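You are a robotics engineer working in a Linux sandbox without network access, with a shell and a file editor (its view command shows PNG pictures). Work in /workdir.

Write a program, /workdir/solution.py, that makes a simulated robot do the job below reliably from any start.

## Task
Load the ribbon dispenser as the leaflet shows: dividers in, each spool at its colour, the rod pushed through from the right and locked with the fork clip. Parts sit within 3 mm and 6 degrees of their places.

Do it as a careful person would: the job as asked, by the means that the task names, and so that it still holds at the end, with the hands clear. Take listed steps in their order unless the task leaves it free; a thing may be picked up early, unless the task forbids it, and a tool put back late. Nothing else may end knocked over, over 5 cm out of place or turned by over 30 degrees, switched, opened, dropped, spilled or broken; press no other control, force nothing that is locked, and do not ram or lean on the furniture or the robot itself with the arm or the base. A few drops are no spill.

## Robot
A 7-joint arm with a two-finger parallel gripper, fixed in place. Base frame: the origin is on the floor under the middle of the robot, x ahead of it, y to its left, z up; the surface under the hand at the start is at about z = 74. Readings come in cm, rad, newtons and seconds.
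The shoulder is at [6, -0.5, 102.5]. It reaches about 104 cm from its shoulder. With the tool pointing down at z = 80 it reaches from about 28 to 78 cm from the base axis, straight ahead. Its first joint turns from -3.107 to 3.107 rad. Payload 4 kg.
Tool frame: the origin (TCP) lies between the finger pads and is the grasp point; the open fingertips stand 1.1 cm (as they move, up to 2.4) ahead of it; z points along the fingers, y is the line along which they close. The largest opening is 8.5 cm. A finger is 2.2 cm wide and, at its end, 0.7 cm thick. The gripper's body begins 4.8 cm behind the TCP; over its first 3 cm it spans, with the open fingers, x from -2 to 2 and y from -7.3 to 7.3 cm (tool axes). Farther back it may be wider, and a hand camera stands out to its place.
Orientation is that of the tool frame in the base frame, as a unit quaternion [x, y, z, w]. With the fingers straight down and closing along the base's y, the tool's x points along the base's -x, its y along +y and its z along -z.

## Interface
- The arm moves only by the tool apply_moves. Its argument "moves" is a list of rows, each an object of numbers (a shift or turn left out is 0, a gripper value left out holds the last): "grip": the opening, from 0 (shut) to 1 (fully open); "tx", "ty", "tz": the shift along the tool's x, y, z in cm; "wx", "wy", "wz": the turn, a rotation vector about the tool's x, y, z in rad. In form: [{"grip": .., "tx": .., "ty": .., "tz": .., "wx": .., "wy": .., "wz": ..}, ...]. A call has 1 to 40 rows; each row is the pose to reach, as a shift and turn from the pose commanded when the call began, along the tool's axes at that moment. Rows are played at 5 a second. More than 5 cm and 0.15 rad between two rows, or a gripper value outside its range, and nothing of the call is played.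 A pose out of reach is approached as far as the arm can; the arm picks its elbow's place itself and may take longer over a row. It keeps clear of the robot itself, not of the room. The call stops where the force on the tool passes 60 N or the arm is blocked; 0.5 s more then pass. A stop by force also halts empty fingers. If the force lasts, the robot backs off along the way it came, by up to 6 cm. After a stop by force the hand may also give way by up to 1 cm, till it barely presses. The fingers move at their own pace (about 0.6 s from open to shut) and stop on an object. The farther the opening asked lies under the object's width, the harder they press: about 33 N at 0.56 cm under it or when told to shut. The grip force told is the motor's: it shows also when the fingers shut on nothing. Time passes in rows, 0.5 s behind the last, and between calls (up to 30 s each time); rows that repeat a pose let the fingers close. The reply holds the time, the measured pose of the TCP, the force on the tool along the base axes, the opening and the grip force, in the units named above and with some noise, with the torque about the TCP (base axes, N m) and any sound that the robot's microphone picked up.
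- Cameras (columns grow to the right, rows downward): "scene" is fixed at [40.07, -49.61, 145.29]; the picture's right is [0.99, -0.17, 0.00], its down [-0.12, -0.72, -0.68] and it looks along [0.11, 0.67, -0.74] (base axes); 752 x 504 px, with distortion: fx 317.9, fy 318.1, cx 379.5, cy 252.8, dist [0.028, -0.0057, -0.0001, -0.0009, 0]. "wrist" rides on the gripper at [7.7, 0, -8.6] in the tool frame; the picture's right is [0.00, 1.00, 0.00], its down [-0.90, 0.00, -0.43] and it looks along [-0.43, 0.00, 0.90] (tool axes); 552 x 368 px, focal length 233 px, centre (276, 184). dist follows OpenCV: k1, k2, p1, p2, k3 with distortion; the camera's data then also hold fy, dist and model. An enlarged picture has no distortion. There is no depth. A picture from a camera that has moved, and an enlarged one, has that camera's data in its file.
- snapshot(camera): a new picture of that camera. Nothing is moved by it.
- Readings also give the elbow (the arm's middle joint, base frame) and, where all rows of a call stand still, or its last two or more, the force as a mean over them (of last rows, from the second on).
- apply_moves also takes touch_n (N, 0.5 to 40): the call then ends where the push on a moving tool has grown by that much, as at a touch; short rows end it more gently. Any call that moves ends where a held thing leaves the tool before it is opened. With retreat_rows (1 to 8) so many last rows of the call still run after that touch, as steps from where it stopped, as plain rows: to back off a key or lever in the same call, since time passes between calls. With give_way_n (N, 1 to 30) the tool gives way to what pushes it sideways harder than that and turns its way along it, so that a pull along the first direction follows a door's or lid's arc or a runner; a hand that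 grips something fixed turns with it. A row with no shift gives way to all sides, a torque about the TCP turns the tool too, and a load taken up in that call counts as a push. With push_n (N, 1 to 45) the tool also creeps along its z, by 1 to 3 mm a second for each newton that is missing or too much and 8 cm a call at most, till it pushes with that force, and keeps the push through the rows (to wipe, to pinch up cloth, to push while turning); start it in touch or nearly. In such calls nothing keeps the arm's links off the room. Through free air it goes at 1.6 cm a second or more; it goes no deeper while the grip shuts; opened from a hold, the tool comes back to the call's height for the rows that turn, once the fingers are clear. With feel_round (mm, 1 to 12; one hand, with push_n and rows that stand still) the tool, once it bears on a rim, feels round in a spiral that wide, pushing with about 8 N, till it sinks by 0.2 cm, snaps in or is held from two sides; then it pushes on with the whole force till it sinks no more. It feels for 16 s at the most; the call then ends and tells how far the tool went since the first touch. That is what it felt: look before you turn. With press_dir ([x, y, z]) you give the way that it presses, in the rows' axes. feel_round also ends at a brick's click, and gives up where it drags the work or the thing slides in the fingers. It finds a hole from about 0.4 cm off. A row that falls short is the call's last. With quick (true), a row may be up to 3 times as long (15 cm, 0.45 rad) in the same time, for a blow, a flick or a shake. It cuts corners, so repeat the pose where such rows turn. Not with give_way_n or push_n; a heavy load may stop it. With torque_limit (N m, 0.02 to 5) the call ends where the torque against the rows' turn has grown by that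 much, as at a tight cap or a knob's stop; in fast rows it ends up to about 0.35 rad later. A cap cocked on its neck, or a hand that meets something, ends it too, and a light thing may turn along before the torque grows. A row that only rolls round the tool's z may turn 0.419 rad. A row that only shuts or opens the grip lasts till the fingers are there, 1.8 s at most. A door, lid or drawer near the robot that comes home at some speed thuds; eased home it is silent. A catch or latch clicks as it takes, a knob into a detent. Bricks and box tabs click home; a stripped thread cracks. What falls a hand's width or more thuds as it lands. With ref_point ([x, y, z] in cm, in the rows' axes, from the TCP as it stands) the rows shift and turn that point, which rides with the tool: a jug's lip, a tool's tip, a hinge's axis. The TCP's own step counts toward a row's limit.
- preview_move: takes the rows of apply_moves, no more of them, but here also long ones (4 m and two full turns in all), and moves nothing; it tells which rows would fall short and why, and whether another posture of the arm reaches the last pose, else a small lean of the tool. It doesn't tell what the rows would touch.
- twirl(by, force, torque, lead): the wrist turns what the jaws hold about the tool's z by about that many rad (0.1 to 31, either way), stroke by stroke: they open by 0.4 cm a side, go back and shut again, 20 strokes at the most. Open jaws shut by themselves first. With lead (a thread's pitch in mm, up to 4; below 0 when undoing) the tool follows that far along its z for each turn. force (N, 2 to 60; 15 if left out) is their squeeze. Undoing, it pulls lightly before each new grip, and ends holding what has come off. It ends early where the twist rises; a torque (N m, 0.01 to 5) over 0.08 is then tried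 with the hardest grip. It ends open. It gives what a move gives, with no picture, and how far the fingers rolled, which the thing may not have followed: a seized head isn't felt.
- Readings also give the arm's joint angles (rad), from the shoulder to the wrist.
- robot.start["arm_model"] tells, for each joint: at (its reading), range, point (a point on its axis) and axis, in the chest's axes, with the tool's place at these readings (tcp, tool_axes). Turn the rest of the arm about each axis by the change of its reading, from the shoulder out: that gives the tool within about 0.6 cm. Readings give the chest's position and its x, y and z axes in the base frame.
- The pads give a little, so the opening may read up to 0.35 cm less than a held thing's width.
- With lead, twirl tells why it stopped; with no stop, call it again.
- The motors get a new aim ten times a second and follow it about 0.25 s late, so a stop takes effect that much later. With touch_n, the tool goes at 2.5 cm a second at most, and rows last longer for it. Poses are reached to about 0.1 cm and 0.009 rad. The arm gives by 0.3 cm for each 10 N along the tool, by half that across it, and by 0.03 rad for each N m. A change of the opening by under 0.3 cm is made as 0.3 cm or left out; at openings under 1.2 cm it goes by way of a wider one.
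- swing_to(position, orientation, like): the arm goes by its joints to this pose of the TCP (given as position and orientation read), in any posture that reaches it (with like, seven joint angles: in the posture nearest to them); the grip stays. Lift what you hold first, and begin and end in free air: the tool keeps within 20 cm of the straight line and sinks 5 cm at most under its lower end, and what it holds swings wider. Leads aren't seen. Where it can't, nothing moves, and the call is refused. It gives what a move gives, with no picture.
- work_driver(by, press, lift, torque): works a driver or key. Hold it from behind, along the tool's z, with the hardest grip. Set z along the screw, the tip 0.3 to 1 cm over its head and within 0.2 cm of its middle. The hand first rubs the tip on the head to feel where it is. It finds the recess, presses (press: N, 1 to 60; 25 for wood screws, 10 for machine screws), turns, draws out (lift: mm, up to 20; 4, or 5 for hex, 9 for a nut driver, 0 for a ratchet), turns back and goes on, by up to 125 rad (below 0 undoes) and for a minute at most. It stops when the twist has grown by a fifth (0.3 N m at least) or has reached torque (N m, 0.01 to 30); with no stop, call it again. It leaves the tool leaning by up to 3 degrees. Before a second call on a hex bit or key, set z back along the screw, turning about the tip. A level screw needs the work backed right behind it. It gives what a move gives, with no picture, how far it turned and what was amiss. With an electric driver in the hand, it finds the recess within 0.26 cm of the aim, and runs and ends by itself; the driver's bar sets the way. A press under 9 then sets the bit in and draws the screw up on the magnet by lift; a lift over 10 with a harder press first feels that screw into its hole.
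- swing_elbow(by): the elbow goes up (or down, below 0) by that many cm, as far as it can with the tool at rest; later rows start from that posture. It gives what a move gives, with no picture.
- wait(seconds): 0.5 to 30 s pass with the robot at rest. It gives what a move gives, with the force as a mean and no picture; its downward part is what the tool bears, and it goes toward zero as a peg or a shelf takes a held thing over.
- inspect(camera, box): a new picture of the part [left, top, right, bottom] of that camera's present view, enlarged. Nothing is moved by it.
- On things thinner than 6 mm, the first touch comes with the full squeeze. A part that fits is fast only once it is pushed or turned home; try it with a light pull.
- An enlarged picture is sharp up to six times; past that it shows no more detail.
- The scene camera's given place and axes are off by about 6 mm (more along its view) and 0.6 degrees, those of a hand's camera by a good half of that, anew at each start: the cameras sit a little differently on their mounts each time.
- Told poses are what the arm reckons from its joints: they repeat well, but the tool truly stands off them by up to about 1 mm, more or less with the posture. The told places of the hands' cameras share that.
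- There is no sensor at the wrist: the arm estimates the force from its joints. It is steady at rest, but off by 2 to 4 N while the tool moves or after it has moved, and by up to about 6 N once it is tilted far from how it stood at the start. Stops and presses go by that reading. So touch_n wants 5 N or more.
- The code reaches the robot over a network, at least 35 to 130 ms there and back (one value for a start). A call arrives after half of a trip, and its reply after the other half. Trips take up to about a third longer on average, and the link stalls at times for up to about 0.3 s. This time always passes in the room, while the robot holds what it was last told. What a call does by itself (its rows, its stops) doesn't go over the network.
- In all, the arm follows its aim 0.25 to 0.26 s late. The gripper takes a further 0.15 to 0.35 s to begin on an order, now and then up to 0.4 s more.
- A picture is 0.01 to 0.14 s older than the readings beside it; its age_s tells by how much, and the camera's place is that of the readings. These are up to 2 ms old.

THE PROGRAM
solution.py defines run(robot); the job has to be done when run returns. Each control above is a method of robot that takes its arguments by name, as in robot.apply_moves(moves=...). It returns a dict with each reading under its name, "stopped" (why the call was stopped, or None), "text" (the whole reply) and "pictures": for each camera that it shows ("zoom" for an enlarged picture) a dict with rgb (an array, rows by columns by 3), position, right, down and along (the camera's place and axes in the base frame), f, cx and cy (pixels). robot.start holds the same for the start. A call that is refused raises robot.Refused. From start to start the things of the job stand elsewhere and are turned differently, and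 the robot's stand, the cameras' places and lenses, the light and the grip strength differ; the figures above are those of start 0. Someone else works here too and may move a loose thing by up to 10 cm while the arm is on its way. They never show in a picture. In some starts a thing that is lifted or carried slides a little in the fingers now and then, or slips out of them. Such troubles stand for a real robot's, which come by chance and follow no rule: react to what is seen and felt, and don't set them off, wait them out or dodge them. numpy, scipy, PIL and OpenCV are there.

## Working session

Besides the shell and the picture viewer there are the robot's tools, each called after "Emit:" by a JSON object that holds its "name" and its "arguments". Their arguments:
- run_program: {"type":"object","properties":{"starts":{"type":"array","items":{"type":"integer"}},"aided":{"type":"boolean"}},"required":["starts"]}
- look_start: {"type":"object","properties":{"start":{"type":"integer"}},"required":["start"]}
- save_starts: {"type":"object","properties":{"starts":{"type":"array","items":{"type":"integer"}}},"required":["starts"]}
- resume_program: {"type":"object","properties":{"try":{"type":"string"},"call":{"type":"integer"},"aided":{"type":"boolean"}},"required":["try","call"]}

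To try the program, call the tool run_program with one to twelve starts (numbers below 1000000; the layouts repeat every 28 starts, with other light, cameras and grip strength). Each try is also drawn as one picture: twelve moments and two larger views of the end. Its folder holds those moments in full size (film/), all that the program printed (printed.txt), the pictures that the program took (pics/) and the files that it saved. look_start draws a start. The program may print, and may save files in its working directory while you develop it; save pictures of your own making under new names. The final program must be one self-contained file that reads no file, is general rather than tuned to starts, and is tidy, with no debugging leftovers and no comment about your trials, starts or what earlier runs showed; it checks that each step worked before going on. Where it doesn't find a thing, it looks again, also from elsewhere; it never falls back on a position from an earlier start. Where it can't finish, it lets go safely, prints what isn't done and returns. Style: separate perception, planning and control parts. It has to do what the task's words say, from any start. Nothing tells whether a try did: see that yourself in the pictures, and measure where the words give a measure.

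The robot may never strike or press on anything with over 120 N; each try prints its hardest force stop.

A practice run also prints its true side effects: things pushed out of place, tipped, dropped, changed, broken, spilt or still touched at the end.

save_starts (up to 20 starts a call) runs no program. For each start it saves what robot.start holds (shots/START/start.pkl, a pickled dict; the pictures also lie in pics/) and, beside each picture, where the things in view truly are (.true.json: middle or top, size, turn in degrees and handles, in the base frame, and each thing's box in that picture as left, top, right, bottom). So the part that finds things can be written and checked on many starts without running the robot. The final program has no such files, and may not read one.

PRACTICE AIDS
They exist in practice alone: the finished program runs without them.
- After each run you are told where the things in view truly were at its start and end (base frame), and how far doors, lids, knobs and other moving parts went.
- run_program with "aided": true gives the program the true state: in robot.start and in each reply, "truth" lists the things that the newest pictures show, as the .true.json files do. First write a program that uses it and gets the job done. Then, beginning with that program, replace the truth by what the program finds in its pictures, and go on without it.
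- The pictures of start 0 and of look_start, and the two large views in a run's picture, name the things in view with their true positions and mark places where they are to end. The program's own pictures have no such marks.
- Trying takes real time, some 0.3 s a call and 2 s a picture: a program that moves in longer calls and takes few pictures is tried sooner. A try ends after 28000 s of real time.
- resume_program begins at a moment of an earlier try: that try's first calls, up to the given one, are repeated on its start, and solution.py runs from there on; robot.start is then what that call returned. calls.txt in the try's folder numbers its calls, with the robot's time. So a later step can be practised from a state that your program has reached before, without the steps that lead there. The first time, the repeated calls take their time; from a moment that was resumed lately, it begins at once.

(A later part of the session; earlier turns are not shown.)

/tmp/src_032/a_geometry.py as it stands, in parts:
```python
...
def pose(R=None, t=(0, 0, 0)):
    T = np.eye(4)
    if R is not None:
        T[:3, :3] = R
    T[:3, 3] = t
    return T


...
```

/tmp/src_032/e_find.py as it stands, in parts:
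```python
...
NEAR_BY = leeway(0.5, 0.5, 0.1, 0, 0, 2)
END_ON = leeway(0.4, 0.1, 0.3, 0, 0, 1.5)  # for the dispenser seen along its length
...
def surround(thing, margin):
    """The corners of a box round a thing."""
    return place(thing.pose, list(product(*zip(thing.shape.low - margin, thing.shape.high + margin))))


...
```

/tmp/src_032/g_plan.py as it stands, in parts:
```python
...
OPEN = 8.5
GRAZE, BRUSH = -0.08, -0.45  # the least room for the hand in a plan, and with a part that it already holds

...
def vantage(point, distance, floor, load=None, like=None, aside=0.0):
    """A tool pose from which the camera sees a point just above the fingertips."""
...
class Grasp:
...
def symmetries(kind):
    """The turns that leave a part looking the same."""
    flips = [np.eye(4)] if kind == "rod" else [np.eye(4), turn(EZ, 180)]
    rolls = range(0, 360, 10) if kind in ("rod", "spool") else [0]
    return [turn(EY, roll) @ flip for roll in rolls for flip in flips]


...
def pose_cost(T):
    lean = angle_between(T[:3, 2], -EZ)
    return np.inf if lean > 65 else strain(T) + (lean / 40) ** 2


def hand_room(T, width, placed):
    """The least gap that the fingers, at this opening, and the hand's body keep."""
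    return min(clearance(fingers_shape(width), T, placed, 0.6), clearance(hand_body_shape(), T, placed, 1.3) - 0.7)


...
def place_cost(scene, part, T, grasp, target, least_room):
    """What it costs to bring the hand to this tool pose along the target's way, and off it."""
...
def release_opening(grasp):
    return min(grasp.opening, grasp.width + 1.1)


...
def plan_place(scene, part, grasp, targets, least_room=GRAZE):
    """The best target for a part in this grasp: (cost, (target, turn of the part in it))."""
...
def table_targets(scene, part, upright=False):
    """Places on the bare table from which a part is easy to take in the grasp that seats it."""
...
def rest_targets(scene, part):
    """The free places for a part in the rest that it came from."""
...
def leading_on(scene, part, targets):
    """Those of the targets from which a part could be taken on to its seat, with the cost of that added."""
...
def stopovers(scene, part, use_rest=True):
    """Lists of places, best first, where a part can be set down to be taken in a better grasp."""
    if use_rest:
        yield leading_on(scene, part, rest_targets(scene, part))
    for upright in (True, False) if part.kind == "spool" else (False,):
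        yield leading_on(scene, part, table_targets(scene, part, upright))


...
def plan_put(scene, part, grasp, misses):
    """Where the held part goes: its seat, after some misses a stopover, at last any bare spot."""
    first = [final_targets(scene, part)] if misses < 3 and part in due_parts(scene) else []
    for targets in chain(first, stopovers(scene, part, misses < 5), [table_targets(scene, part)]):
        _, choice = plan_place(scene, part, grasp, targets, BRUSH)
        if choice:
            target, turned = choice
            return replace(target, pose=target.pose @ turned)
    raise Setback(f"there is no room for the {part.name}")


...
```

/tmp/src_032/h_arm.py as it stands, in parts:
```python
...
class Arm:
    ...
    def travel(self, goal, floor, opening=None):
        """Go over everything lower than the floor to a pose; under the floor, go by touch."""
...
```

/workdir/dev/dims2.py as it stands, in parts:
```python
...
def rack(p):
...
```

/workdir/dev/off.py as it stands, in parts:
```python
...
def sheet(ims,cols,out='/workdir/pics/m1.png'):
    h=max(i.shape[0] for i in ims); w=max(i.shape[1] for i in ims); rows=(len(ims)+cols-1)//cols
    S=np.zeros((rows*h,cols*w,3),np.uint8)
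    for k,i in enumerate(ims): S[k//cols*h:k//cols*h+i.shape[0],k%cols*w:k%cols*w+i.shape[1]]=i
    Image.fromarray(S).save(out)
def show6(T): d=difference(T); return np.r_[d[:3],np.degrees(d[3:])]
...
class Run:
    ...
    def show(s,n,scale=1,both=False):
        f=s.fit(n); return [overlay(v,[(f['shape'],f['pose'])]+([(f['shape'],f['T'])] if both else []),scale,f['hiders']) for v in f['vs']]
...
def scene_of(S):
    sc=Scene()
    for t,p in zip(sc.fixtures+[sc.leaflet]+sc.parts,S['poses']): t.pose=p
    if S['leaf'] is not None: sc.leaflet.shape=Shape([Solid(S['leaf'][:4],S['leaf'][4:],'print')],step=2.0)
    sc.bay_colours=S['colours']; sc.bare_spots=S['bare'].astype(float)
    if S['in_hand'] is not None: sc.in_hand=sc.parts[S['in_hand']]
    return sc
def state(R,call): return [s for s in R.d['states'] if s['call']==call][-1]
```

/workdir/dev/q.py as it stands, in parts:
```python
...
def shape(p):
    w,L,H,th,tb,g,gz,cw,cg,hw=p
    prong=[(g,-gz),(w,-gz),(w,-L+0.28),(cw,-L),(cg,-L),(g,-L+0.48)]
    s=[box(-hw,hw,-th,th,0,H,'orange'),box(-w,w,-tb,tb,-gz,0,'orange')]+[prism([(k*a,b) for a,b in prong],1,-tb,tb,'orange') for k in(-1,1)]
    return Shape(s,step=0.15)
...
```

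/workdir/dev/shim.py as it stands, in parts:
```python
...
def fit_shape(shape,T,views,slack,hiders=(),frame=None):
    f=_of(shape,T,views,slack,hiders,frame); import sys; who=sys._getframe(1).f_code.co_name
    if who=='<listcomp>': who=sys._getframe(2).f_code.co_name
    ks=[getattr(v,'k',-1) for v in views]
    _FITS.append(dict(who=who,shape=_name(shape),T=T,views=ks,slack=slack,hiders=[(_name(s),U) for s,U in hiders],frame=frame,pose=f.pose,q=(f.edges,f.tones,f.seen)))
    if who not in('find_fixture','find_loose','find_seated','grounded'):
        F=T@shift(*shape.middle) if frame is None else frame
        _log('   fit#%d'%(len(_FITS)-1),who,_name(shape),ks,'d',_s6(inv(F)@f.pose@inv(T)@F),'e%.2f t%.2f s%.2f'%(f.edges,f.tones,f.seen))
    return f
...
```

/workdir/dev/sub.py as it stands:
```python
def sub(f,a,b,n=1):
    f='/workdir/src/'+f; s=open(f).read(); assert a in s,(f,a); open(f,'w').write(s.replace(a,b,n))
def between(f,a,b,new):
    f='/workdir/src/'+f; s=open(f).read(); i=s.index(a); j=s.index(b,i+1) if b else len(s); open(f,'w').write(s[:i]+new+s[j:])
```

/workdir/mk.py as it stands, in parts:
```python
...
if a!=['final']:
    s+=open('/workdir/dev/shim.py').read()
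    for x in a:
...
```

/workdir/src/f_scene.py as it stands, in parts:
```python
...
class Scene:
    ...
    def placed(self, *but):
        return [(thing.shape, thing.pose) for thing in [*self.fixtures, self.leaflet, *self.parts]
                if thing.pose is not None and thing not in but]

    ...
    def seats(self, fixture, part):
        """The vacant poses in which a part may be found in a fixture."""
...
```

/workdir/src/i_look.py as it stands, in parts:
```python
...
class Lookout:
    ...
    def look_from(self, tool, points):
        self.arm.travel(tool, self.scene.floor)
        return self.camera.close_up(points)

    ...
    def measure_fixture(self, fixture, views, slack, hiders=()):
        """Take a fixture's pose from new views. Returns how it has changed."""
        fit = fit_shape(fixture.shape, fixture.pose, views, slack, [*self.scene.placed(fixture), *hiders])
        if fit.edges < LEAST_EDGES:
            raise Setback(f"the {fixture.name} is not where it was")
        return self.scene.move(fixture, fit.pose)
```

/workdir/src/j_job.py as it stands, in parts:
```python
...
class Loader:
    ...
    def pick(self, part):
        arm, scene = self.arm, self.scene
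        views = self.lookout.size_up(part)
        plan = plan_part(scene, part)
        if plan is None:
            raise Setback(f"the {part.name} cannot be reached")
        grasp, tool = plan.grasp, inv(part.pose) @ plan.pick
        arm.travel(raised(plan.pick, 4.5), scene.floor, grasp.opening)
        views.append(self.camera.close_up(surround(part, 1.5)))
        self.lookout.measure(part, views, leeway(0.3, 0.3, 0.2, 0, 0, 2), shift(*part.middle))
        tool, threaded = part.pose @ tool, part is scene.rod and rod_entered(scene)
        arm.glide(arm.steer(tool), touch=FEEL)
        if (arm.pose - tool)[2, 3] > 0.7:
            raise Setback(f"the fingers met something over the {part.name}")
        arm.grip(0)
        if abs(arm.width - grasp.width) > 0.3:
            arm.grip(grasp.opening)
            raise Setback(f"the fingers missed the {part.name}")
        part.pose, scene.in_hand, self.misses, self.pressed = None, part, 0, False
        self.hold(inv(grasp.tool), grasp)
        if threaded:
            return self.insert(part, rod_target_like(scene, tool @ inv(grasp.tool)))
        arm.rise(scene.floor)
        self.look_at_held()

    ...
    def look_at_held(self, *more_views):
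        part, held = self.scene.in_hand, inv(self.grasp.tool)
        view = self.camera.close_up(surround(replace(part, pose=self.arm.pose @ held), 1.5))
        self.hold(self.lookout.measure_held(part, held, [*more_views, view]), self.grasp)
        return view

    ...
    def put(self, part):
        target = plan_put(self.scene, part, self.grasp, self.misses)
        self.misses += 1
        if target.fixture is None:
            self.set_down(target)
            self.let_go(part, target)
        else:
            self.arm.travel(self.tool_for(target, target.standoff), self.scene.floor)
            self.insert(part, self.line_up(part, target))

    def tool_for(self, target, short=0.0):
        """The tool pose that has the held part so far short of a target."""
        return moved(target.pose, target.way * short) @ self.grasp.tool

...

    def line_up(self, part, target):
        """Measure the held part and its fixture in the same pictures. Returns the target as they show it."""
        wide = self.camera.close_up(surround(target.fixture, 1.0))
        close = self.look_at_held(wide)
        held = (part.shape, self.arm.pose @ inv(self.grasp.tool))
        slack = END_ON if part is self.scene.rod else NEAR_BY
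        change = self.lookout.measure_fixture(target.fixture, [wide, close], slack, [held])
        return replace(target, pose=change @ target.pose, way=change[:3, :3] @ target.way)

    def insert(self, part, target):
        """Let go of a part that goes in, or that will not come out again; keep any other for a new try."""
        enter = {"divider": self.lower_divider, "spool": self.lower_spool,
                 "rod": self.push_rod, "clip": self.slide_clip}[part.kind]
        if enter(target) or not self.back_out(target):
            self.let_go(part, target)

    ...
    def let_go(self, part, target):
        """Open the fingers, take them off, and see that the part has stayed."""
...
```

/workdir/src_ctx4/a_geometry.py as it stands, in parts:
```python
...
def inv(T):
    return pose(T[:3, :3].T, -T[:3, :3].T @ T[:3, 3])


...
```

View /workdir/pics/m1.png

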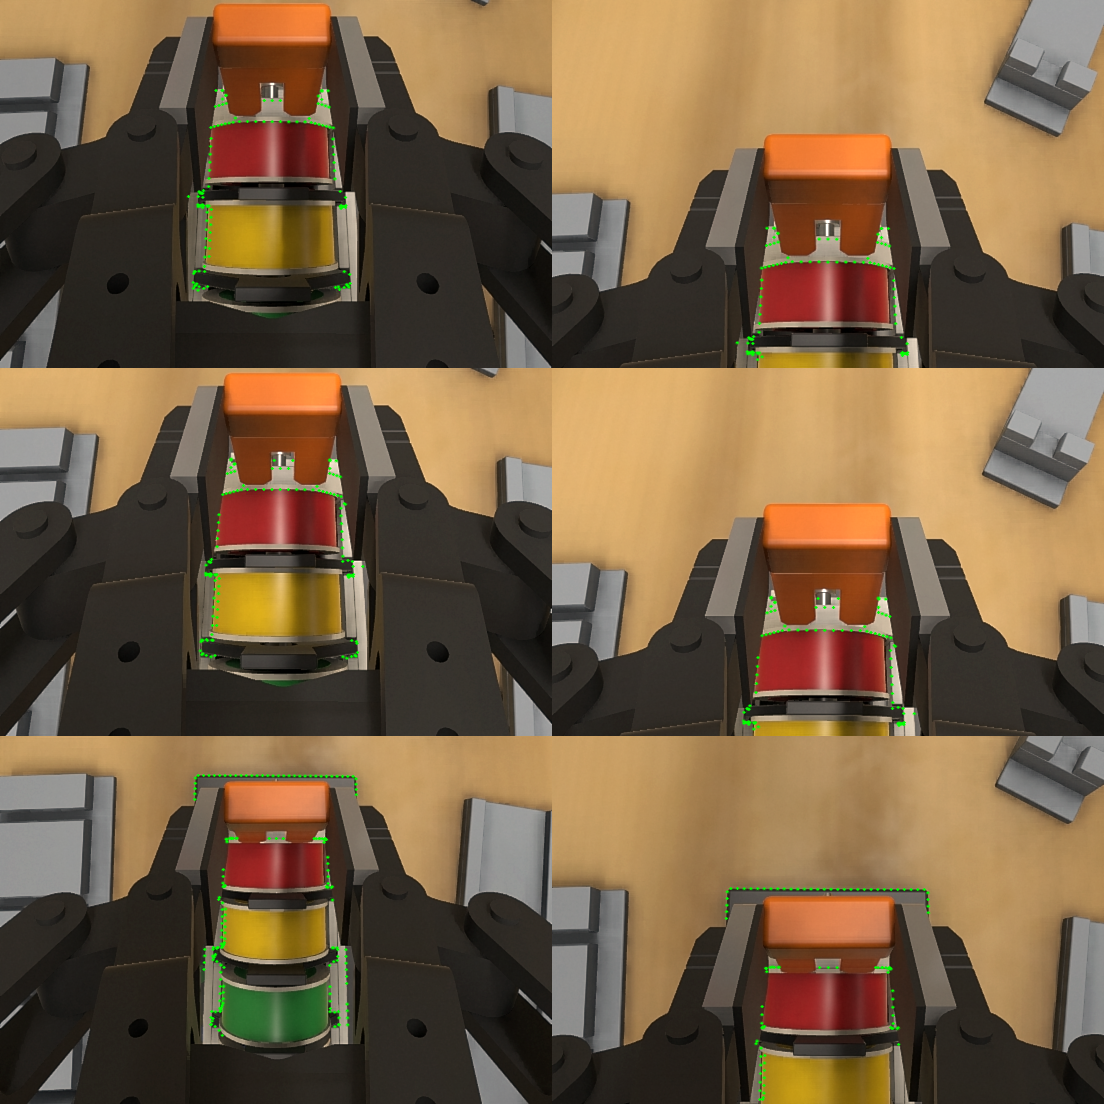

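```bash
cd /workdir; python3 - <<'E'
exec(open('dev/sub.py').read())
sub('j_job.py','''            self.arm.travel(self.tool_for(target, target.standoff), self.scene.floor)
            self.insert(part''','''            self.insert(part''')
between('j_job.py','    def line_up(','    def insert(','''    def line_up(self, part, target):
        """Go before the target and measure the held part and its fixture. Returns the target as the pictures show it."""
        arm, fixture = self.arm, target.fixture
        tools = [self.tool_for(target, target.standoff)]
        if self.misses > 1:  # from there the hand may hide too much of the fixture
            tools.insert(0, vantage(fixture.middle, 20, self.scene.floor, arm.load, like=tools[0]))
        views = [self.lookout.look_from(tool, surround(fixture, 1.0)) for tool in tools]
        views.append(self.look_at_held(views[-1]))
        held = (part.shape, arm.pose @ inv(self.grasp.tool))
        change = self.lookout.measure_fixture(fixture, views, END_ON if part is self.scene.rod else NEAR_BY, [held])
        return replace(target, pose=change @ target.pose, way=change[:3, :3] @ target.way)

''')
sub('j_job.py','"""Go before the target and measure the held part and its fixture. Returns the target as the pictures show it."""','"""Go before the target, and measure the held part and its fixture. Returns the target as they are seen."""')
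s=open('dev/shim.py').read(); s=s.replace("if who=='<listcomp>'","if who in('<listcomp>','<genexpr>')"); open('dev/shim.py','w').write(s)
E
python3 mk.py resume=035_start376:267; grep -v "fit#\|find_fixture\|find_seated" runs/035_start421/log.txt | cut -c1-120 | sed -n 1,60p
```

```text
take_stock @1 t1 
   swing @2
   find_loose clip #135 [65.78 12.07 77.62 | 54.8 -73.0 -66.7] e0.23 t0.61 s1.00
   find_loose clip #142 [66.23 12.89 75.51 | -117.5 65.2 117.2] e0.17 t0.71 s1.00
   find_loose clip #149 [66.13 13.45 74.49 | 63.5 -69.4 -74.6] e0.65 t0.99 s1.00
pick @35 t73 divider
   plan w0.4 o1.7 c0.2 tool [73.51 -2.12 79.89 lean 7 cost 0.3 cpu 0.1
put @45 t87 divider
   glide @51 touch off [-0.24  0.06  2.85] F [-1.2, -1.4, -1.1] 
   glide @52 touch off [-0.24  0.02  2.85] F [-2.1, -0.3, 0.1] 
   glide @54 touch off [-0.16 -0.03  2.91] F [-2.4, -0.9, 0.2] 
   glide @56 touch off [-0.13 -0.07  2.94] F [0.2, -0.1, -1.2] 
   glide @58 touch off [-0.1   0.01  3.02] F [-0.3, -0.3, -1.2] 
   glide @60 touch off [-0.12 -0.02  2.97] F [0.7, -0.3, -0.9] 
   glide @62 touch off [ 0.09 -0.03  2.91] F [0.9, -0.2, 0.1] 
   glide @64 touch off [-0.35 -0.01  2.96] F [1.2, -1.8, -0.9] 
back_out @64 t115 
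put @65 t116 divider
   glide @70 touch off [-0.17 -0.02  0.81] F [1.0, -0.1, -2.0] 
   glide @71 touch off [ 0.1  -0.05  3.87] F [0.0, -0.4, -2.0] 
   glide @72 touch off [ 0.16 -0.06  3.78] F [0.3, -1.8, -2.8] 
   glide @74 touch off [0.12 0.02 3.78] F [0.7, -0.4, -1.3] 
   glide @76 touch off [0.16 0.02 3.8 ] F [0.1, -2.8, -1.4] 
   glide @78 touch off [ 0.29 -0.01  3.69] F [1.6, -0.8, -0.6] 
   glide @80 touch off [0.25 0.04 3.66] F [1.0, -1.5, -1.2] 
   glide @82 touch off [0.23 0.11 3.63] F [1.7, -0.8, -0.9] 
   glide @84 touch off [0.19 0.04 3.5 ] F [1.2, -1.5, -1.0] 
back_out @84 t146 
put @85 t147 divider
SETBACK @89 the divider does not sit in the fingers as it should
take_stock @89 t151 
   find_loose clip #293 [66.09 13.39 74.45 | 63.2 -69.5 -74.3] e0.67 t0.99 s1.00
put @113 t193 divider
   glide @118 touch off [-0.14 -0.01  0.79] F [-0.1, -0.7, 0.3] 
   glide @119 touch off [-0.15  0.03  3.66] F [0.4, -1.8, -1.3] 
   glide @120 touch off [-0.16  0.04  3.66] F [1.1, -1.2, -1.5] 
   glide @122 touch off [-0.03  0.02  3.68] F [0.5, -0.1, -0.4] 
   glide @124 touch off [-0.02 -0.01  3.67] F [0.5, -0.5, -1.5] 
   glide @126 touch off [-0.03 -0.02  3.66] F [1.2, -1.0, -1.8] 
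   glide @128 touch off [-0.02  0.03  3.68] F [0.3, 0.0, -1.7] 
   glide @130 touch off [-0.05  0.03  3.67] F [1.3, -0.4, -1.6] 
   glide @132 touch off [-0.01  0.04  3.68] F [1.2, 1.7, -0.6] 
let_go @132 t226 lean 8 left [-0.35 -0.06 2.71 | -0.2 0.1 -0.1]
SETBACK @136 the divider is not where it should be
take_stock @137 t232 
   find_loose clip #436 [66.13 13.41 74.50 | 63.5 -69.6 -74.5] e0.64 t0.99 s1.00
pick @161 t274 divider
   plan w0.4 o1.7 c0.2 tool [73.50 -6.64 79.95 lean 7 cost 0.3 cpu 0.0
put @171 t289 divider
   glide @177 touch off [0.17 0.03 0.84] F [1.0, -1.2, -0.8] 
let_go @177 t300 lean 8 left [-0.13 -0.02 0.02 | 0.2 -0.1 -0.3]
pick @181 t304 divider
   plan w0.4 o1.7 c0.2 tool [73.56 2.38 79.96  lean 7 cost 0.3 cpu 0.1
put @192 t316 divider
   glide @198 touch off [ 0.   -0.02  0.88] F [-0.1, -1.0, -1.7] 
let_go @198 t328 lean 8 left [-0.03 0.05 0.03 | -0.2 -0.1 -0.1]
pick @202 t332 divider
   plan w0.4 o1.7 c0.0 tool [72.72 6.82 79.95  lean 1 cost 0.1 cpu 0.0
put @213 t344 divider
   glide @219 touch off [0.02 0.02 0.84] F [0.7, -0.5, -1.4] 
```

Emit:
{"name": "resume_program", "arguments": {"try": "035_start376", "call": 267}}

```text
start 376: the program ran to its end; ended at 498 s after 41 calls; force stops 0; side effects: none; picture: runs/036_start376/film.png
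truly, at the start (base frame, cm): white ribbon dispenser middle [60.4, -14.4, 76.9], turned 91.0 degrees; red ribbon spool middle [48.1, -15.3, 77.1], turned 172.0 degrees; yellow ribbon spool middle [50.3, 0.8, 77.1], turned 172.0 degrees; green ribbon spool middle [47.4, -20.6, 77.1], turned 172.0 degrees; blue ribbon spool middle [49.6, -4.6, 77.1], turned 172.0 degrees; pink ribbon spool middle [48.8, -9.9, 77.1], turned 172.0 degrees; black divider middle [72.5, -8.5, 77.3], turned -86.0 degrees; black divider middle [72.8, -13.0, 77.3], turned -86.0 degrees; black divider middle [73.1, -17.5, 77.3], turned -86.0 degrees; black divider middle [73.4, -22.0, 77.3], turned -86.0 degrees; orange fork clip middle [69.2, 10.2, 74.5], turned -62.0 degrees; spindle rod middle [46.9, -36.7, 76.5], turned -27.0 degrees; spool rest middle [48.8, -9.9, 74.6], turned -98.0 degrees; blue sweet roll middle [40.8, 47.0, 77.8], turned -90.0 degrees; pink sweet roll middle [49.8, 47.0, 77.8], turned -90.0 degrees
truly, at the end (base frame, cm): white ribbon dispenser middle [60.4, -14.4, 76.9], turned 91.0 degrees; red ribbon spool middle [60.6, -19.9, 78.0], turned -179.0 degrees; yellow ribbon spool middle [60.5, -17.1, 78.0], turned 2.0 degrees; green ribbon spool middle [60.4, -14.1, 78.0], turned 1.0 degrees; blue ribbon spool middle [60.4, -11.4, 78.0], turned -179.0 degrees; pink ribbon spool middle [60.3, -8.6, 78.0], turned 2.0 degrees; black divider middle [60.2, -9.9, 78.2], turned -89.0 degrees; black divider middle [60.4, -12.7, 78.2], turned -89.0 degrees; black divider middle [60.4, -15.6, 78.2], turned -89.0 degrees; black divider middle [60.4, -18.4, 78.2], turned -89.0 degrees; orange fork clip middle [60.6, -22.1, 78.7], turned -88.0 degrees; spindle rod middle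 [60.4, -13.9, 78.0], turned -179.0 degrees; divider rest middle [72.8, -13.0, 74.9], turned -86.0 degrees; leaflet middle [88.2, -17.0, 87.3], turned -90.0 degrees; spool rest middle [48.8, -9.9, 74.6], turned -98.0 degrees; rod rest middle [47.4, -35.7, 75.4], turned -117.0 degrees
dispenser is not where it was. | The dispenser is loaded and locked.
```

```bash
cd /workdir; grep -n "measure_held\|^put\|^pick" runs/035_start421/log.txt | head -14 | cut -c1-120; python3 -c "
exec(open('dev/off.py').read())
R=Run('035_start421')
ns=[n for n,f in enumerate(R.d['fits']) if f['who']=='measure_held'][:5]
ims=[R.show(n)[-1] for n in ns]
n=[n for n,f in enumerate(R.d['fits']) if f['who']=='measure' and f['shape']=='divider'][4]
ims+=R.show(n)[-1:]
sheet(ims,3)
" && echo ok; ls runs/035_start421/film
```

```text
40:pick @35 t73 divider
46:   fit#155 measure_held divider [20] d [-0.06 -0.01 0.00 | 0.0 0.1 -0.0] e0.59 t0.87 s0.97
47:put @45 t87 divider
48:   fit#156 measure_held divider [21, 22] d [-0.05 -0.00 -0.01 | 0.0 0.1 -0.0] e0.69 t0.83 s0.97
59:put @65 t116 divider
60:   fit#158 measure_held divider [23, 24] d [-0.03 -0.02 0.01 | 0.0 -0.2 0.0] e0.66 t0.87 s0.98
72:put @85 t147 divider
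73:   fit#160 measure_held divider [25, 26] d [-0.07 0.04 0.03 | 0.0 -0.0 0.0] e0.44 t0.58 s0.96
100:put @113 t193 divider
101:   fit#295 measure_held divider [39, 40] d [0.03 -0.04 0.01 | -0.0 -0.2 0.0] e0.47 t0.92 s0.93
143:pick @161 t274 divider
149:   fit#442 measure_held divider [57] d [-0.01 0.01 0.01 | 0.0 0.3 0.0] e0.70 t0.98 s0.96
150:put @171 t289 divider
151:   fit#443 measure_held divider [58, 59] d [0.01 -0.01 -0.02 | 0.0 -0.1 -0.0] e0.77 t0.98 s0.96
ok
00_0s.png
01_44s.png
02_71s.png
03_94s.png
04_119s.png
05_149s.png
06_215s.png
07_283s.png
08_356s.png
09_449s.png
10_554s.png
11_656s.png
```

View /workdir/pics/m1.png

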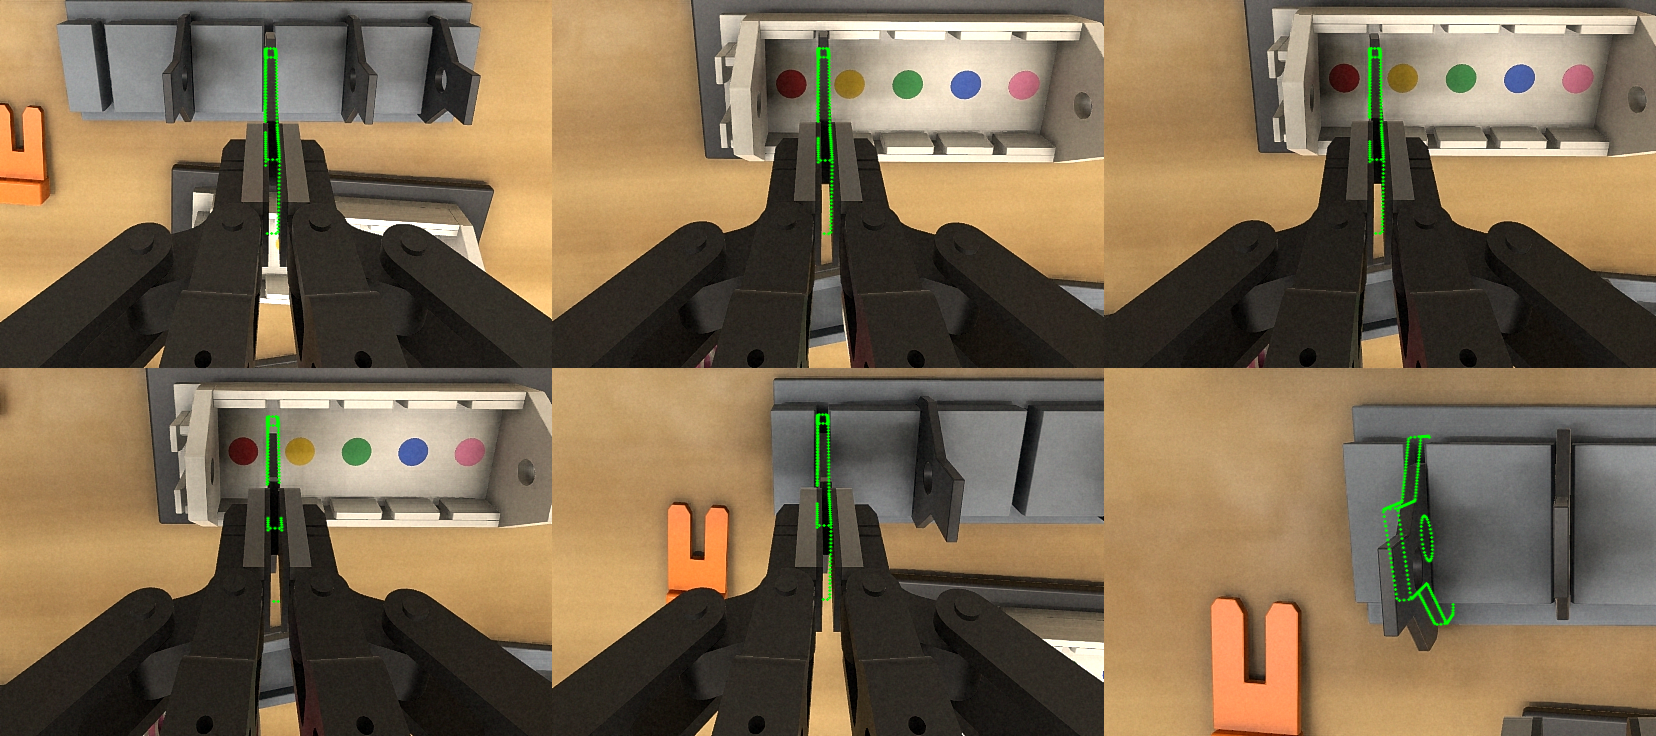

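```bash
cd /workdir; python3 - <<'E'
exec(open('dev/sub.py').read())
sub('g_plan.py','''GRAZE, BRUSH''','''SEAT_TRIES = 3  # with one grasp
GRAZE, BRUSH''')
sub('g_plan.py','if misses < 3 and part','if misses < SEAT_TRIES and part')
sub('g_plan.py','stopovers(scene, part, misses < 5)','stopovers(scene, part, misses < SEAT_TRIES + 2)')
sub('j_job.py','''            self.let_go(part, target)

    def slide_in''','''            self.let_go(part, target)
        elif part.kind == "divider":  # it may have slid unseen, which only a new grasp mends
            self.misses = max(self.misses, SEAT_TRIES)

    def slide_in''')
E
python3 mk.py resume=035_start421:45; for s in 423 425 428 430 431 435; do echo "== $s"; grep -B4 -A0 "SETBACK" runs/035_start$s/log.txt | grep -v "fit#" | cut -c1-110;  grep -c "^pick" runs/035_start$s/log.txt; done
```

```text
== 423
   plan w2.9 o4.4 c0.5 tool [63.96 18.62 76.68 lean 40 cost 4.3 cpu 0.7
SETBACK @262 the part slipped out of the fingers
12
== 425
   plan w0.4 o1.7 c0.0 tool [73.02 2.19 79.94  lean 0 cost 0.1 cpu 0.0
SETBACK @40 the part slipped out of the fingers
12
== 428
13
== 430
   plan w0.4 o1.7 c0.0 tool [71.33 -13.87 79.9 lean 0 cost 0.1 cpu 0.0
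SETBACK @61 the part slipped out of the fingers
--
   plan w2.9 o4.4 c1.5 tool [67.50 14.63 76.70 lean 10 cost 7.9 cpu 4.9
SETBACK @297 the clip is not where it should be
14
== 431
   plan w0.4 o1.7 c0.2 tool [73.41 -16.03 79.9 lean 8 cost 0.3 cpu 0.1
SETBACK @61 the part slipped out of the fingers
13
== 435
   plan w2.9 o4.4 c1.2 tool [60.55 19.04 76.79 lean 25 cost 5.9 cpu 0.5
SETBACK @262 the fingers missed the clip
13
```

Emit:
{"name": "resume_program", "arguments": {"try": "035_start421", "call": 45}}

```text
start 421: the program ran to its end; ended at 952 s after 508 calls; force stops 0; side effects: none; picture: runs/037_start421/film.png
truly, at the start (base frame, cm): white ribbon dispenser middle [61.6, -5.9, 76.9], turned -94.0 degrees; red ribbon spool middle [46.4, 1.4, 77.1], turned -169.0 degrees; yellow ribbon spool middle [43.2, 17.3, 77.1], turned -169.0 degrees; green ribbon spool middle [47.4, -3.9, 77.1], turned -169.0 degrees; blue ribbon spool middle [44.3, 12.0, 77.1], turned -169.0 degrees; pink ribbon spool middle [45.3, 6.7, 77.1], turned -169.0 degrees; black divider middle [73.6, 2.5, 77.3], turned -90.0 degrees; black divider middle [73.6, -2.0, 77.3], turned -90.0 degrees; black divider middle [73.6, -6.5, 77.3], turned -90.0 degrees; black divider middle [73.6, -11.0, 77.3], turned -90.0 degrees; orange fork clip middle [67.7, 13.4, 74.5], turned 175.0 degrees; spindle rod middle [44.5, -21.1, 76.5], turned -10.0 degrees; rod rest middle [44.7, -20.1, 75.4], turned -100.0 degrees; white shelf bar middle [49.8, -53.8, 74.8], turned -90.0 degrees; white shelf bar middle [57.3, -53.8, 74.8], turned -90.0 degrees; white shelf bar middle [64.8, -53.8, 74.8], turned -90.0 degrees
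truly, at the end (base frame, cm): white ribbon dispenser middle [61.6, -6.0, 76.9], turned -94.0 degrees; red ribbon spool middle [62.0, -0.6, 78.0], turned 176.0 degrees; yellow ribbon spool middle [61.8, -3.2, 78.0], turned 176.0 degrees; green ribbon spool middle [61.6, -6.2, 78.0], turned -4.0 degrees; blue ribbon spool middle [61.4, -8.9, 78.0], turned 176.0 degrees; pink ribbon spool middle [61.2, -11.8, 78.0], turned 176.0 degrees; black divider middle [61.9, -1.9, 78.2], turned -94.0 degrees; black divider middle [61.4, -10.5, 78.2], turned 86.0 degrees; black divider middle [61.7, -4.8, 78.2], turned -94.0 degrees; black divider middle [61.5, -7.6, 78.2], turned -94.0 degrees; orange fork clip middle [62.2, 1.7, 78.7], turned 86.0 degrees; spindle rod middle [61.6, -6.4, 78.0], turned -4.0 degrees; divider rest middle [74.5, 2.5, 74.9], turned -90.0 degrees; leaflet middle [88.2, -7.0, 87.3], turned -90.0 degrees; spool rest middle [45.3, 6.7, 74.6], turned -79.0 degrees; rod rest middle [44.7, -20.1, 75.4], turned -100.0 degrees
hand met something on its way down. | Looking again: there is no room for the divider.x4 | part slipped out of the fingers. | rod was not found. | The dispenser is loaded and locked.
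```

```bash
cd /workdir; grep -v "look_over\|find_fixture \(spool\|rod\|disp\)\|find_seated .* spool" runs/037_start421/log.txt | cut -c1-150 | sed -n 1,110p
```

```text
put @46 t87 divider
   fit#0 measure_held divider [1, 2] d [-0.05 -0.00 0.00 | -0.0 0.1 0.0] e0.69 t0.81 s0.97
   fit#1 measure_fixture dispenser [1, 2] d [0.05 0.01 -0.01 | 0.0 -0.0 0.0] e0.72 t0.78 s0.86
   glide @52 touch off [-0.16  0.06  2.85] F [-0.4, 1.0, -0.4] 
   glide @53 touch off [-0.18  0.03  2.83] F [-1.9, 1.0, -1.1] 
   glide @55 touch off [-0.16  0.05  2.87] F [-1.7, -0.8, 0.3] 
   glide @57 touch off [-0.09 -0.03  2.91] F [0.6, -0.3, -1.1] 
   glide @59 touch off [-0.09  0.06  3.02] F [0.6, -0.6, -0.9] 
   glide @61 touch off [-0.12  0.01  2.95] F [-0.9, 1.1, -0.7] 
   glide @63 touch off [0.03 0.01 2.89] F [2.3, -0.6, -2.5] 
   glide @65 touch off [-0.31  0.05  2.94] F [0.8, -1.8, -1.0] 
back_out @65 t115 
put @66 t116 divider
   glide @70 touch off [-0.16  0.02  0.88] F [-0.2, -1.0, -0.6] 
SETBACK @70 the hand met something on its way down
take_stock @70 t122 
   find_fixture rack #37 [74.22 2.35 73.95 | 0.0 0.0 -0.2] e0.69 t0.93 s0.69
   find_seated divider #70 [74.42 -2.15 74.59 | -7.0 0.4 0.1] e0.73 t0.90 s0.86
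   find_seated divider #74 [74.47 6.84 74.67 | -6.5 0.3 -0.2] e0.68 t0.92 s0.90
   find_seated divider #78 [74.39 -6.53 74.37 | -0.5 0.5 0.1] e0.59 t0.84 s0.73
   find_seated rod #107 [43.12 -28.68 76.29 | 0.4 -0.0 -10.0] e0.65 t0.69 s1.00
   find_seated rod #113 [43.13 -28.65 76.34 | 0.1 -0.0 -10.0] e0.64 t0.69 s1.00
   find_loose rod #134 [48.31 -11.78 76.26 | -1.9 -7.6 156.1] e0.34 t0.00 s1.00
   find_loose rod #141 [48.31 -11.78 76.26 | -1.9 -7.6 156.1] e0.34 t0.00 s1.00
   find_loose rod #148 [71.36 -6.45 76.31 | 5.3 2.2 0.5] e0.51 t0.09 s0.97
   find_loose clip #162 [65.87 13.59 74.44 | 69.2 -60.3 -64.6] e0.65 t1.00 s1.00
put @106 t190 divider
SETBACK @106 there is no room for the divider
take_stock @106 t190 
   find_fixture rack #205 [74.23 2.34 73.92 | 0.0 0.0 -0.1] e0.61 t0.93 s0.69
   find_seated divider #241 [74.41 -2.19 74.52 | -7.1 0.5 0.1] e0.74 t0.88 s0.84
   find_seated divider #245 [74.42 6.83 74.56 | -6.6 0.4 -0.1] e0.68 t0.91 s0.89
   find_seated divider #249 [74.41 -6.65 74.30 | -2.8 0.5 -0.0] e0.65 t0.86 s0.74
   find_seated rod #277 [43.11 -28.59 76.38 | 0.2 -0.0 -10.0] e0.66 t0.76 s1.00
   find_loose clip #286 [65.89 13.64 74.47 | 69.2 -60.4 -64.6] e0.64 t1.00 s1.00
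put @130 t232 divider
SETBACK @130 there is no room for the divider
take_stock @130 t232 
   find_fixture rack #331 [74.30 2.40 74.00 | 0.0 0.0 -0.1] e0.60 t0.97 s0.55
   find_seated divider #370 [74.43 -2.20 74.51 | -7.0 0.6 0.1] e0.74 t0.88 s0.83
   find_seated divider #374 [74.46 6.82 74.55 | -6.7 0.4 -0.2] e0.70 t0.91 s0.89
   find_seated divider #378 [74.43 -6.59 74.31 | -0.6 0.6 -0.0] e0.61 t0.83 s0.74
   find_seated rod #407 [43.11 -28.61 76.45 | -0.1 0.0 -10.0] e0.67 t0.75 s1.00
   find_loose clip #416 [65.90 13.57 74.45 | 68.6 -59.8 -64.9] e0.54 t0.99 s1.00
put @154 t275 divider
SETBACK @154 there is no room for the divider
take_stock @154 t275 
   find_fixture rack #453 [74.23 2.34 73.98 | 0.0 0.0 0.0] e0.69 t0.92 s0.68
   find_seated divider #486 [74.42 -2.17 74.56 | -7.0 0.5 0.1] e0.72 t0.93 s0.86
   find_seated divider #490 [74.44 6.84 74.62 | -6.6 0.4 -0.1] e0.70 t0.95 s0.89
   find_seated divider #494 [74.42 -6.63 74.33 | -2.8 0.4 0.1] e0.63 t0.89 s0.75
   find_seated rod #523 [43.13 -28.62 76.44 | -0.1 0.0 -10.0] e0.68 t0.77 s1.00
   find_loose clip #532 [65.88 13.60 74.49 | 69.4 -60.5 -64.5] e0.65 t0.99 s1.00
put @178 t319 divider
SETBACK @178 there is no room for the divider
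take_stock @178 t319 
   find_fixture rack #575 [74.22 2.34 73.96 | 0.0 0.0 -0.2] e0.69 t0.94 s0.69
   find_seated divider #612 [74.40 -2.24 74.56 | -7.1 0.5 -0.0] e0.72 t0.89 s0.85
   find_seated divider #616 [74.43 6.78 74.58 | -6.7 0.4 -0.3] e0.68 t0.92 s0.89
   find_seated divider #620 [74.40 -6.61 74.38 | -0.8 0.5 -0.0] e0.62 t0.84 s0.75
SETBACK @191 the part slipped out of the fingers
take_stock @192 t350 
   find_fixture rack #665 [74.26 2.38 74.00 | 0.0 0.0 -0.2] e0.63 t0.97 s0.55
   find_seated divider #704 [74.46 6.84 74.47 | -6.9 0.4 -0.1] e0.74 t0.92 s0.89
   find_seated divider #708 [74.45 -2.21 74.49 | -7.1 0.6 0.0] e0.72 t0.89 s0.83
   find_seated divider #712 [74.46 -6.62 74.35 | -1.2 0.6 -0.2] e0.64 t0.85 s0.75
   find_seated divider #716 [74.81 2.30 74.30 | 6.9 8.1 -3.8] e0.23 t0.43 s0.87
   find_seated divider #721 [74.05 2.32 74.24 | 7.2 -4.3 5.4] e0.21 t0.44 s0.85
   find_seated rod #749 [43.12 -28.63 76.47 | -0.1 0.0 -10.0] e0.71 t0.67 s1.00
   find_seated rod #755 [43.12 -28.63 76.47 | -0.0 0.0 -10.0] e0.71 t0.67 s1.00
   find_loose divider #762 [46.60 -0.20 77.59 | 77.5 1.4 -7.7] e0.21 t0.70 s0.76
   find_loose divider #769 [46.19 -0.96 75.22 | 23.4 2.2 7.9] e0.64 t0.92 s0.96
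   find_loose rod #790 [71.98 0.31 75.91 | -0.4 -2.1 157.4] e0.21 t0.17 s0.97
   find_loose rod #797 [76.35 0.26 75.22 | 1.0 -19.3 -166.4] e0.35 t0.31 s0.73
   find_loose clip #818 [65.89 13.57 74.54 | 68.8 -60.1 -64.6] e0.63 t0.99 s1.00
pick @232 t432 divider
   fit#820 measure divider [84, 85] d [0.05 -0.04 0.13 | 0.1 0.0 0.1] e0.73 t0.92 s0.87
   fit#821 measure divider [85] d [0.00 -0.02 0.04 | -0.0 0.0 -0.0] e0.82 t0.92 s0.88
   plan w0.4 o1.7 c0.2 tool [74.37 7.46 79.96  lean 10 cost 0.9 cpu 0.1
   fit#822 measure divider [84, 85, 86] d [0.00 0.01 -0.01 | -0.0 -0.0 -0.1] e0.66 t0.92 s0.89
   fit#823 measure divider [86] d [0.03 0.02 0.03 | -0.0 0.0 0.0] e0.62 t0.95 s1.00
   fit#824 measure_held divider [87] d [0.02 0.02 -0.00 | 0.0 0.4 -0.0] e0.79 t0.95 s0.90
put @242 t445 divider
   fit#825 measure_held divider [88, 89] d [0.01 0.00 -0.00 | 0.0 -0.0 -0.0] e0.80 t0.93 s0.90
   fit#826 measure_fixture dispenser [88, 89] d [0.05 0.02 0.03 | 0.0 0.0 0.0] e0.73 t0.82 s0.87
   glide @248 touch off [ 0.07 -0.04  0.77] F [-0.2, -0.6, -1.3] 
let_go @248 t456 lean 7 left [-0.06 -0.01 -0.02 | -0.0 -0.3 -0.0]
   fit#827 measure_fixture dispenser [90] d [-0.02 -0.01 -0.02 | 0.0 0.0 -0.0] e0.76 t0.71 s0.61
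   fit#828 measure divider [90] d [0.03 -0.02 0.04 | 0.2 -0.9 0.1] e0.56 t0.76 s0.98
   fit#829 measure divider [90] d [-0.00 0.00 0.01 | -0.0 -0.0 -0.0] e0.54 t0.76 s0.98
pick @252 t460 divider
   fit#830 measure divider [91, 92] d [0.01 -0.01 0.12 | 0.3 -0.1 0.1] e0.71 t0.90 s0.89
   fit#831 measure divider [92] d [0.00 -0.01 0.03 | 0.0 -0.0 -0.0] e0.82 t0.94 s0.89
   plan w0.4 o1.7 c0.2 tool [74.33 -1.55 79.96 lean 10 cost 0.9 cpu 0.1
   fit#832 measure divider [91, 92, 93] d [0.00 0.00 -0.00 | 0.0 -0.0 0.0] e0.67 t0.91 s0.90
   fit#833 measure divider [93] d [0.02 0.00 0.05 | 0.0 -0.0 0.0] e0.59 t0.97 s1.00
   fit#834 measure_held divider [94] d [0.05 -0.00 -0.01 | 0.0 0.3 -0.0] e0.73 t0.96 s0.96
put @263 t472 divider
   fit#835 measure_held divider [95, 96] d [0.00 0.01 -0.00 | -0.0 0.1 0.0] e0.75 t0.94 s0.96
   fit#836 measure_fixture dispenser [95, 96] d [-0.00 0.00 -0.02 | 0.0 0.0 0.0] e0.75 t0.71 s0.84
   glide @269 touch off [0.03 0.05 0.83] F [0.0, 0.3, -1.2] 
let_go @269 t484 lean 7 left [-0.00 -0.05 0.02 | -0.2 -0.1 -0.0]
   fit#837 measure_fixture dispenser [97] d [0.01 -0.02 0.01 | 0.0 0.0 -0.0] e0.77 t0.75 s0.68
   fit#838 measure divider [97] d [0.03 0.06 0.09 | 0.2 -1.0 0.0] e0.53 t0.68 s0.96
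   fit#839 measure divider [97] d [-0.00 0.00 -0.00 | 0.0 0.0 0.0] e0.53 t0.68 s0.96
pick @273 t488 divider
   fit#840 measure divider [98, 99] d [-0.03 0.17 0.17 | -5.6 -0.1 0.2] e0.67 t0.89 s0.88
   fit#841 measure divider [99] d [-0.00 -0.04 0.08 | 0.0 -0.0 -0.0] e0.82 t0.92 s0.88
   plan w0.4 o1.7 c0.2 tool [74.31 -6.07 79.89 lean 10 cost 1.0 cpu 0.1
   fit#842 measure divider [98, 99, 100] d [0.00 0.01 -0.01 | 0.0 -0.0 -0.1] e0.64 t0.90 s0.89
```

View /workdir/runs/037_start421/film.png

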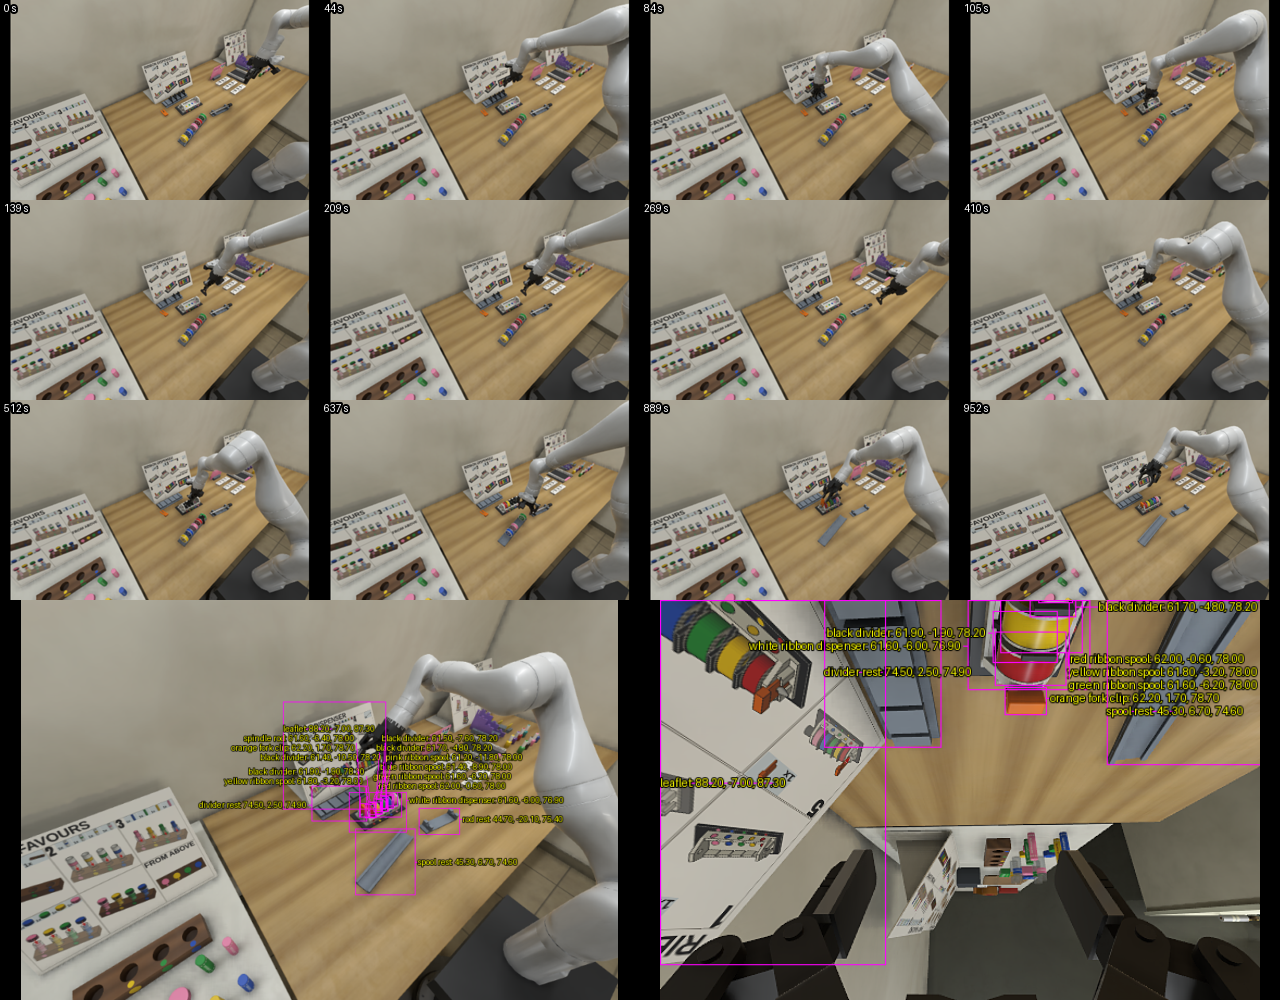

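```bash
cd /workdir; python3 - <<'E'
exec(open('/workdir/dev/off.py').read())
R=Run('037_start421')
for c in (66,106):
    S=state(R,c); sc=scene_of(S); g=Grasp(**S['grasp']); part=sc.in_hand
    print(c,'rack',show6(sc.rack.pose),'leaf',sc.leaflet.shape.low,sc.leaflet.shape.high)
    rt=rest_targets(sc,part); print(' rest targets',[t.pose[:3,3] for t in rt])
    print(' seats',[T[:3,3] for T in sc.seats(sc.rack,part)])
    lo=leading_on(sc,part,rt); print(' leading',[(t.pose[:3,3],round(t.cost,1)) for t in lo])
    for t in rt:
        for turned in symmetries('divider'):
            T=t.pose@turned@g.tool
            print('   ',T[:3,3],'pose',round(pose_cost(T),2),'place',round(place_cost(sc,part,T,g,t,BRUSH),2),'room',round(hand_room(T,release_opening(g),sc.placed(part)),2))
    print(' table',len(table_targets(sc,part)), plan_place(sc,part,g,table_targets(sc,part),BRUSH))
E
```

```text
66 rack [73.59 -2.11 74.    0.    0.   -0.06] leaf [ 77.78 -30.24  74.  ] [ 98.28  15.49 106.  ]
 rest targets [array([73.59, -2.11, 74.59]), array([73.6 ,  6.89, 74.59])]
 seats [array([73.59, -2.11, 74.59]), array([72.59, -2.11, 74.59]), array([74.59, -2.11, 74.59]), array([73.6 ,  6.89, 74.59]), array([72.6 ,  6.89, 74.59]), array([74.6 ,  6.89, 74.59])]
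 leading [(array([73.59, -2.11, 74.59]), 0.3), (array([73.6 ,  6.89, 74.59]), 0.2)]
    [73.66 -2.09 80.  ] pose inf place inf room 0.6
    [73.53 -2.12 80.  ] pose 0.04 place 0.0 room 0.6
    [73.67  6.91 80.  ] pose inf place inf room 0.6
    [73.54  6.88 80.  ] pose 0.04 place 0.0 room 0.6
 table 7 (inf, None)
106 rack [74.44  2.41 74.    0.    0.   -0.07] leaf [ 77.78 -30.24  74.  ] [ 98.28  15.49 106.  ]
 rest targets []
 seats [array([74.44,  2.41, 74.59]), array([73.44,  2.41, 74.59]), array([75.44,  2.41, 74.59]), array([74.45, 11.41, 74.59]), array([73.45, 11.41, 74.59]), array([75.45, 11.41, 74.59])]
 leading []
 table 7 (inf, None)
```

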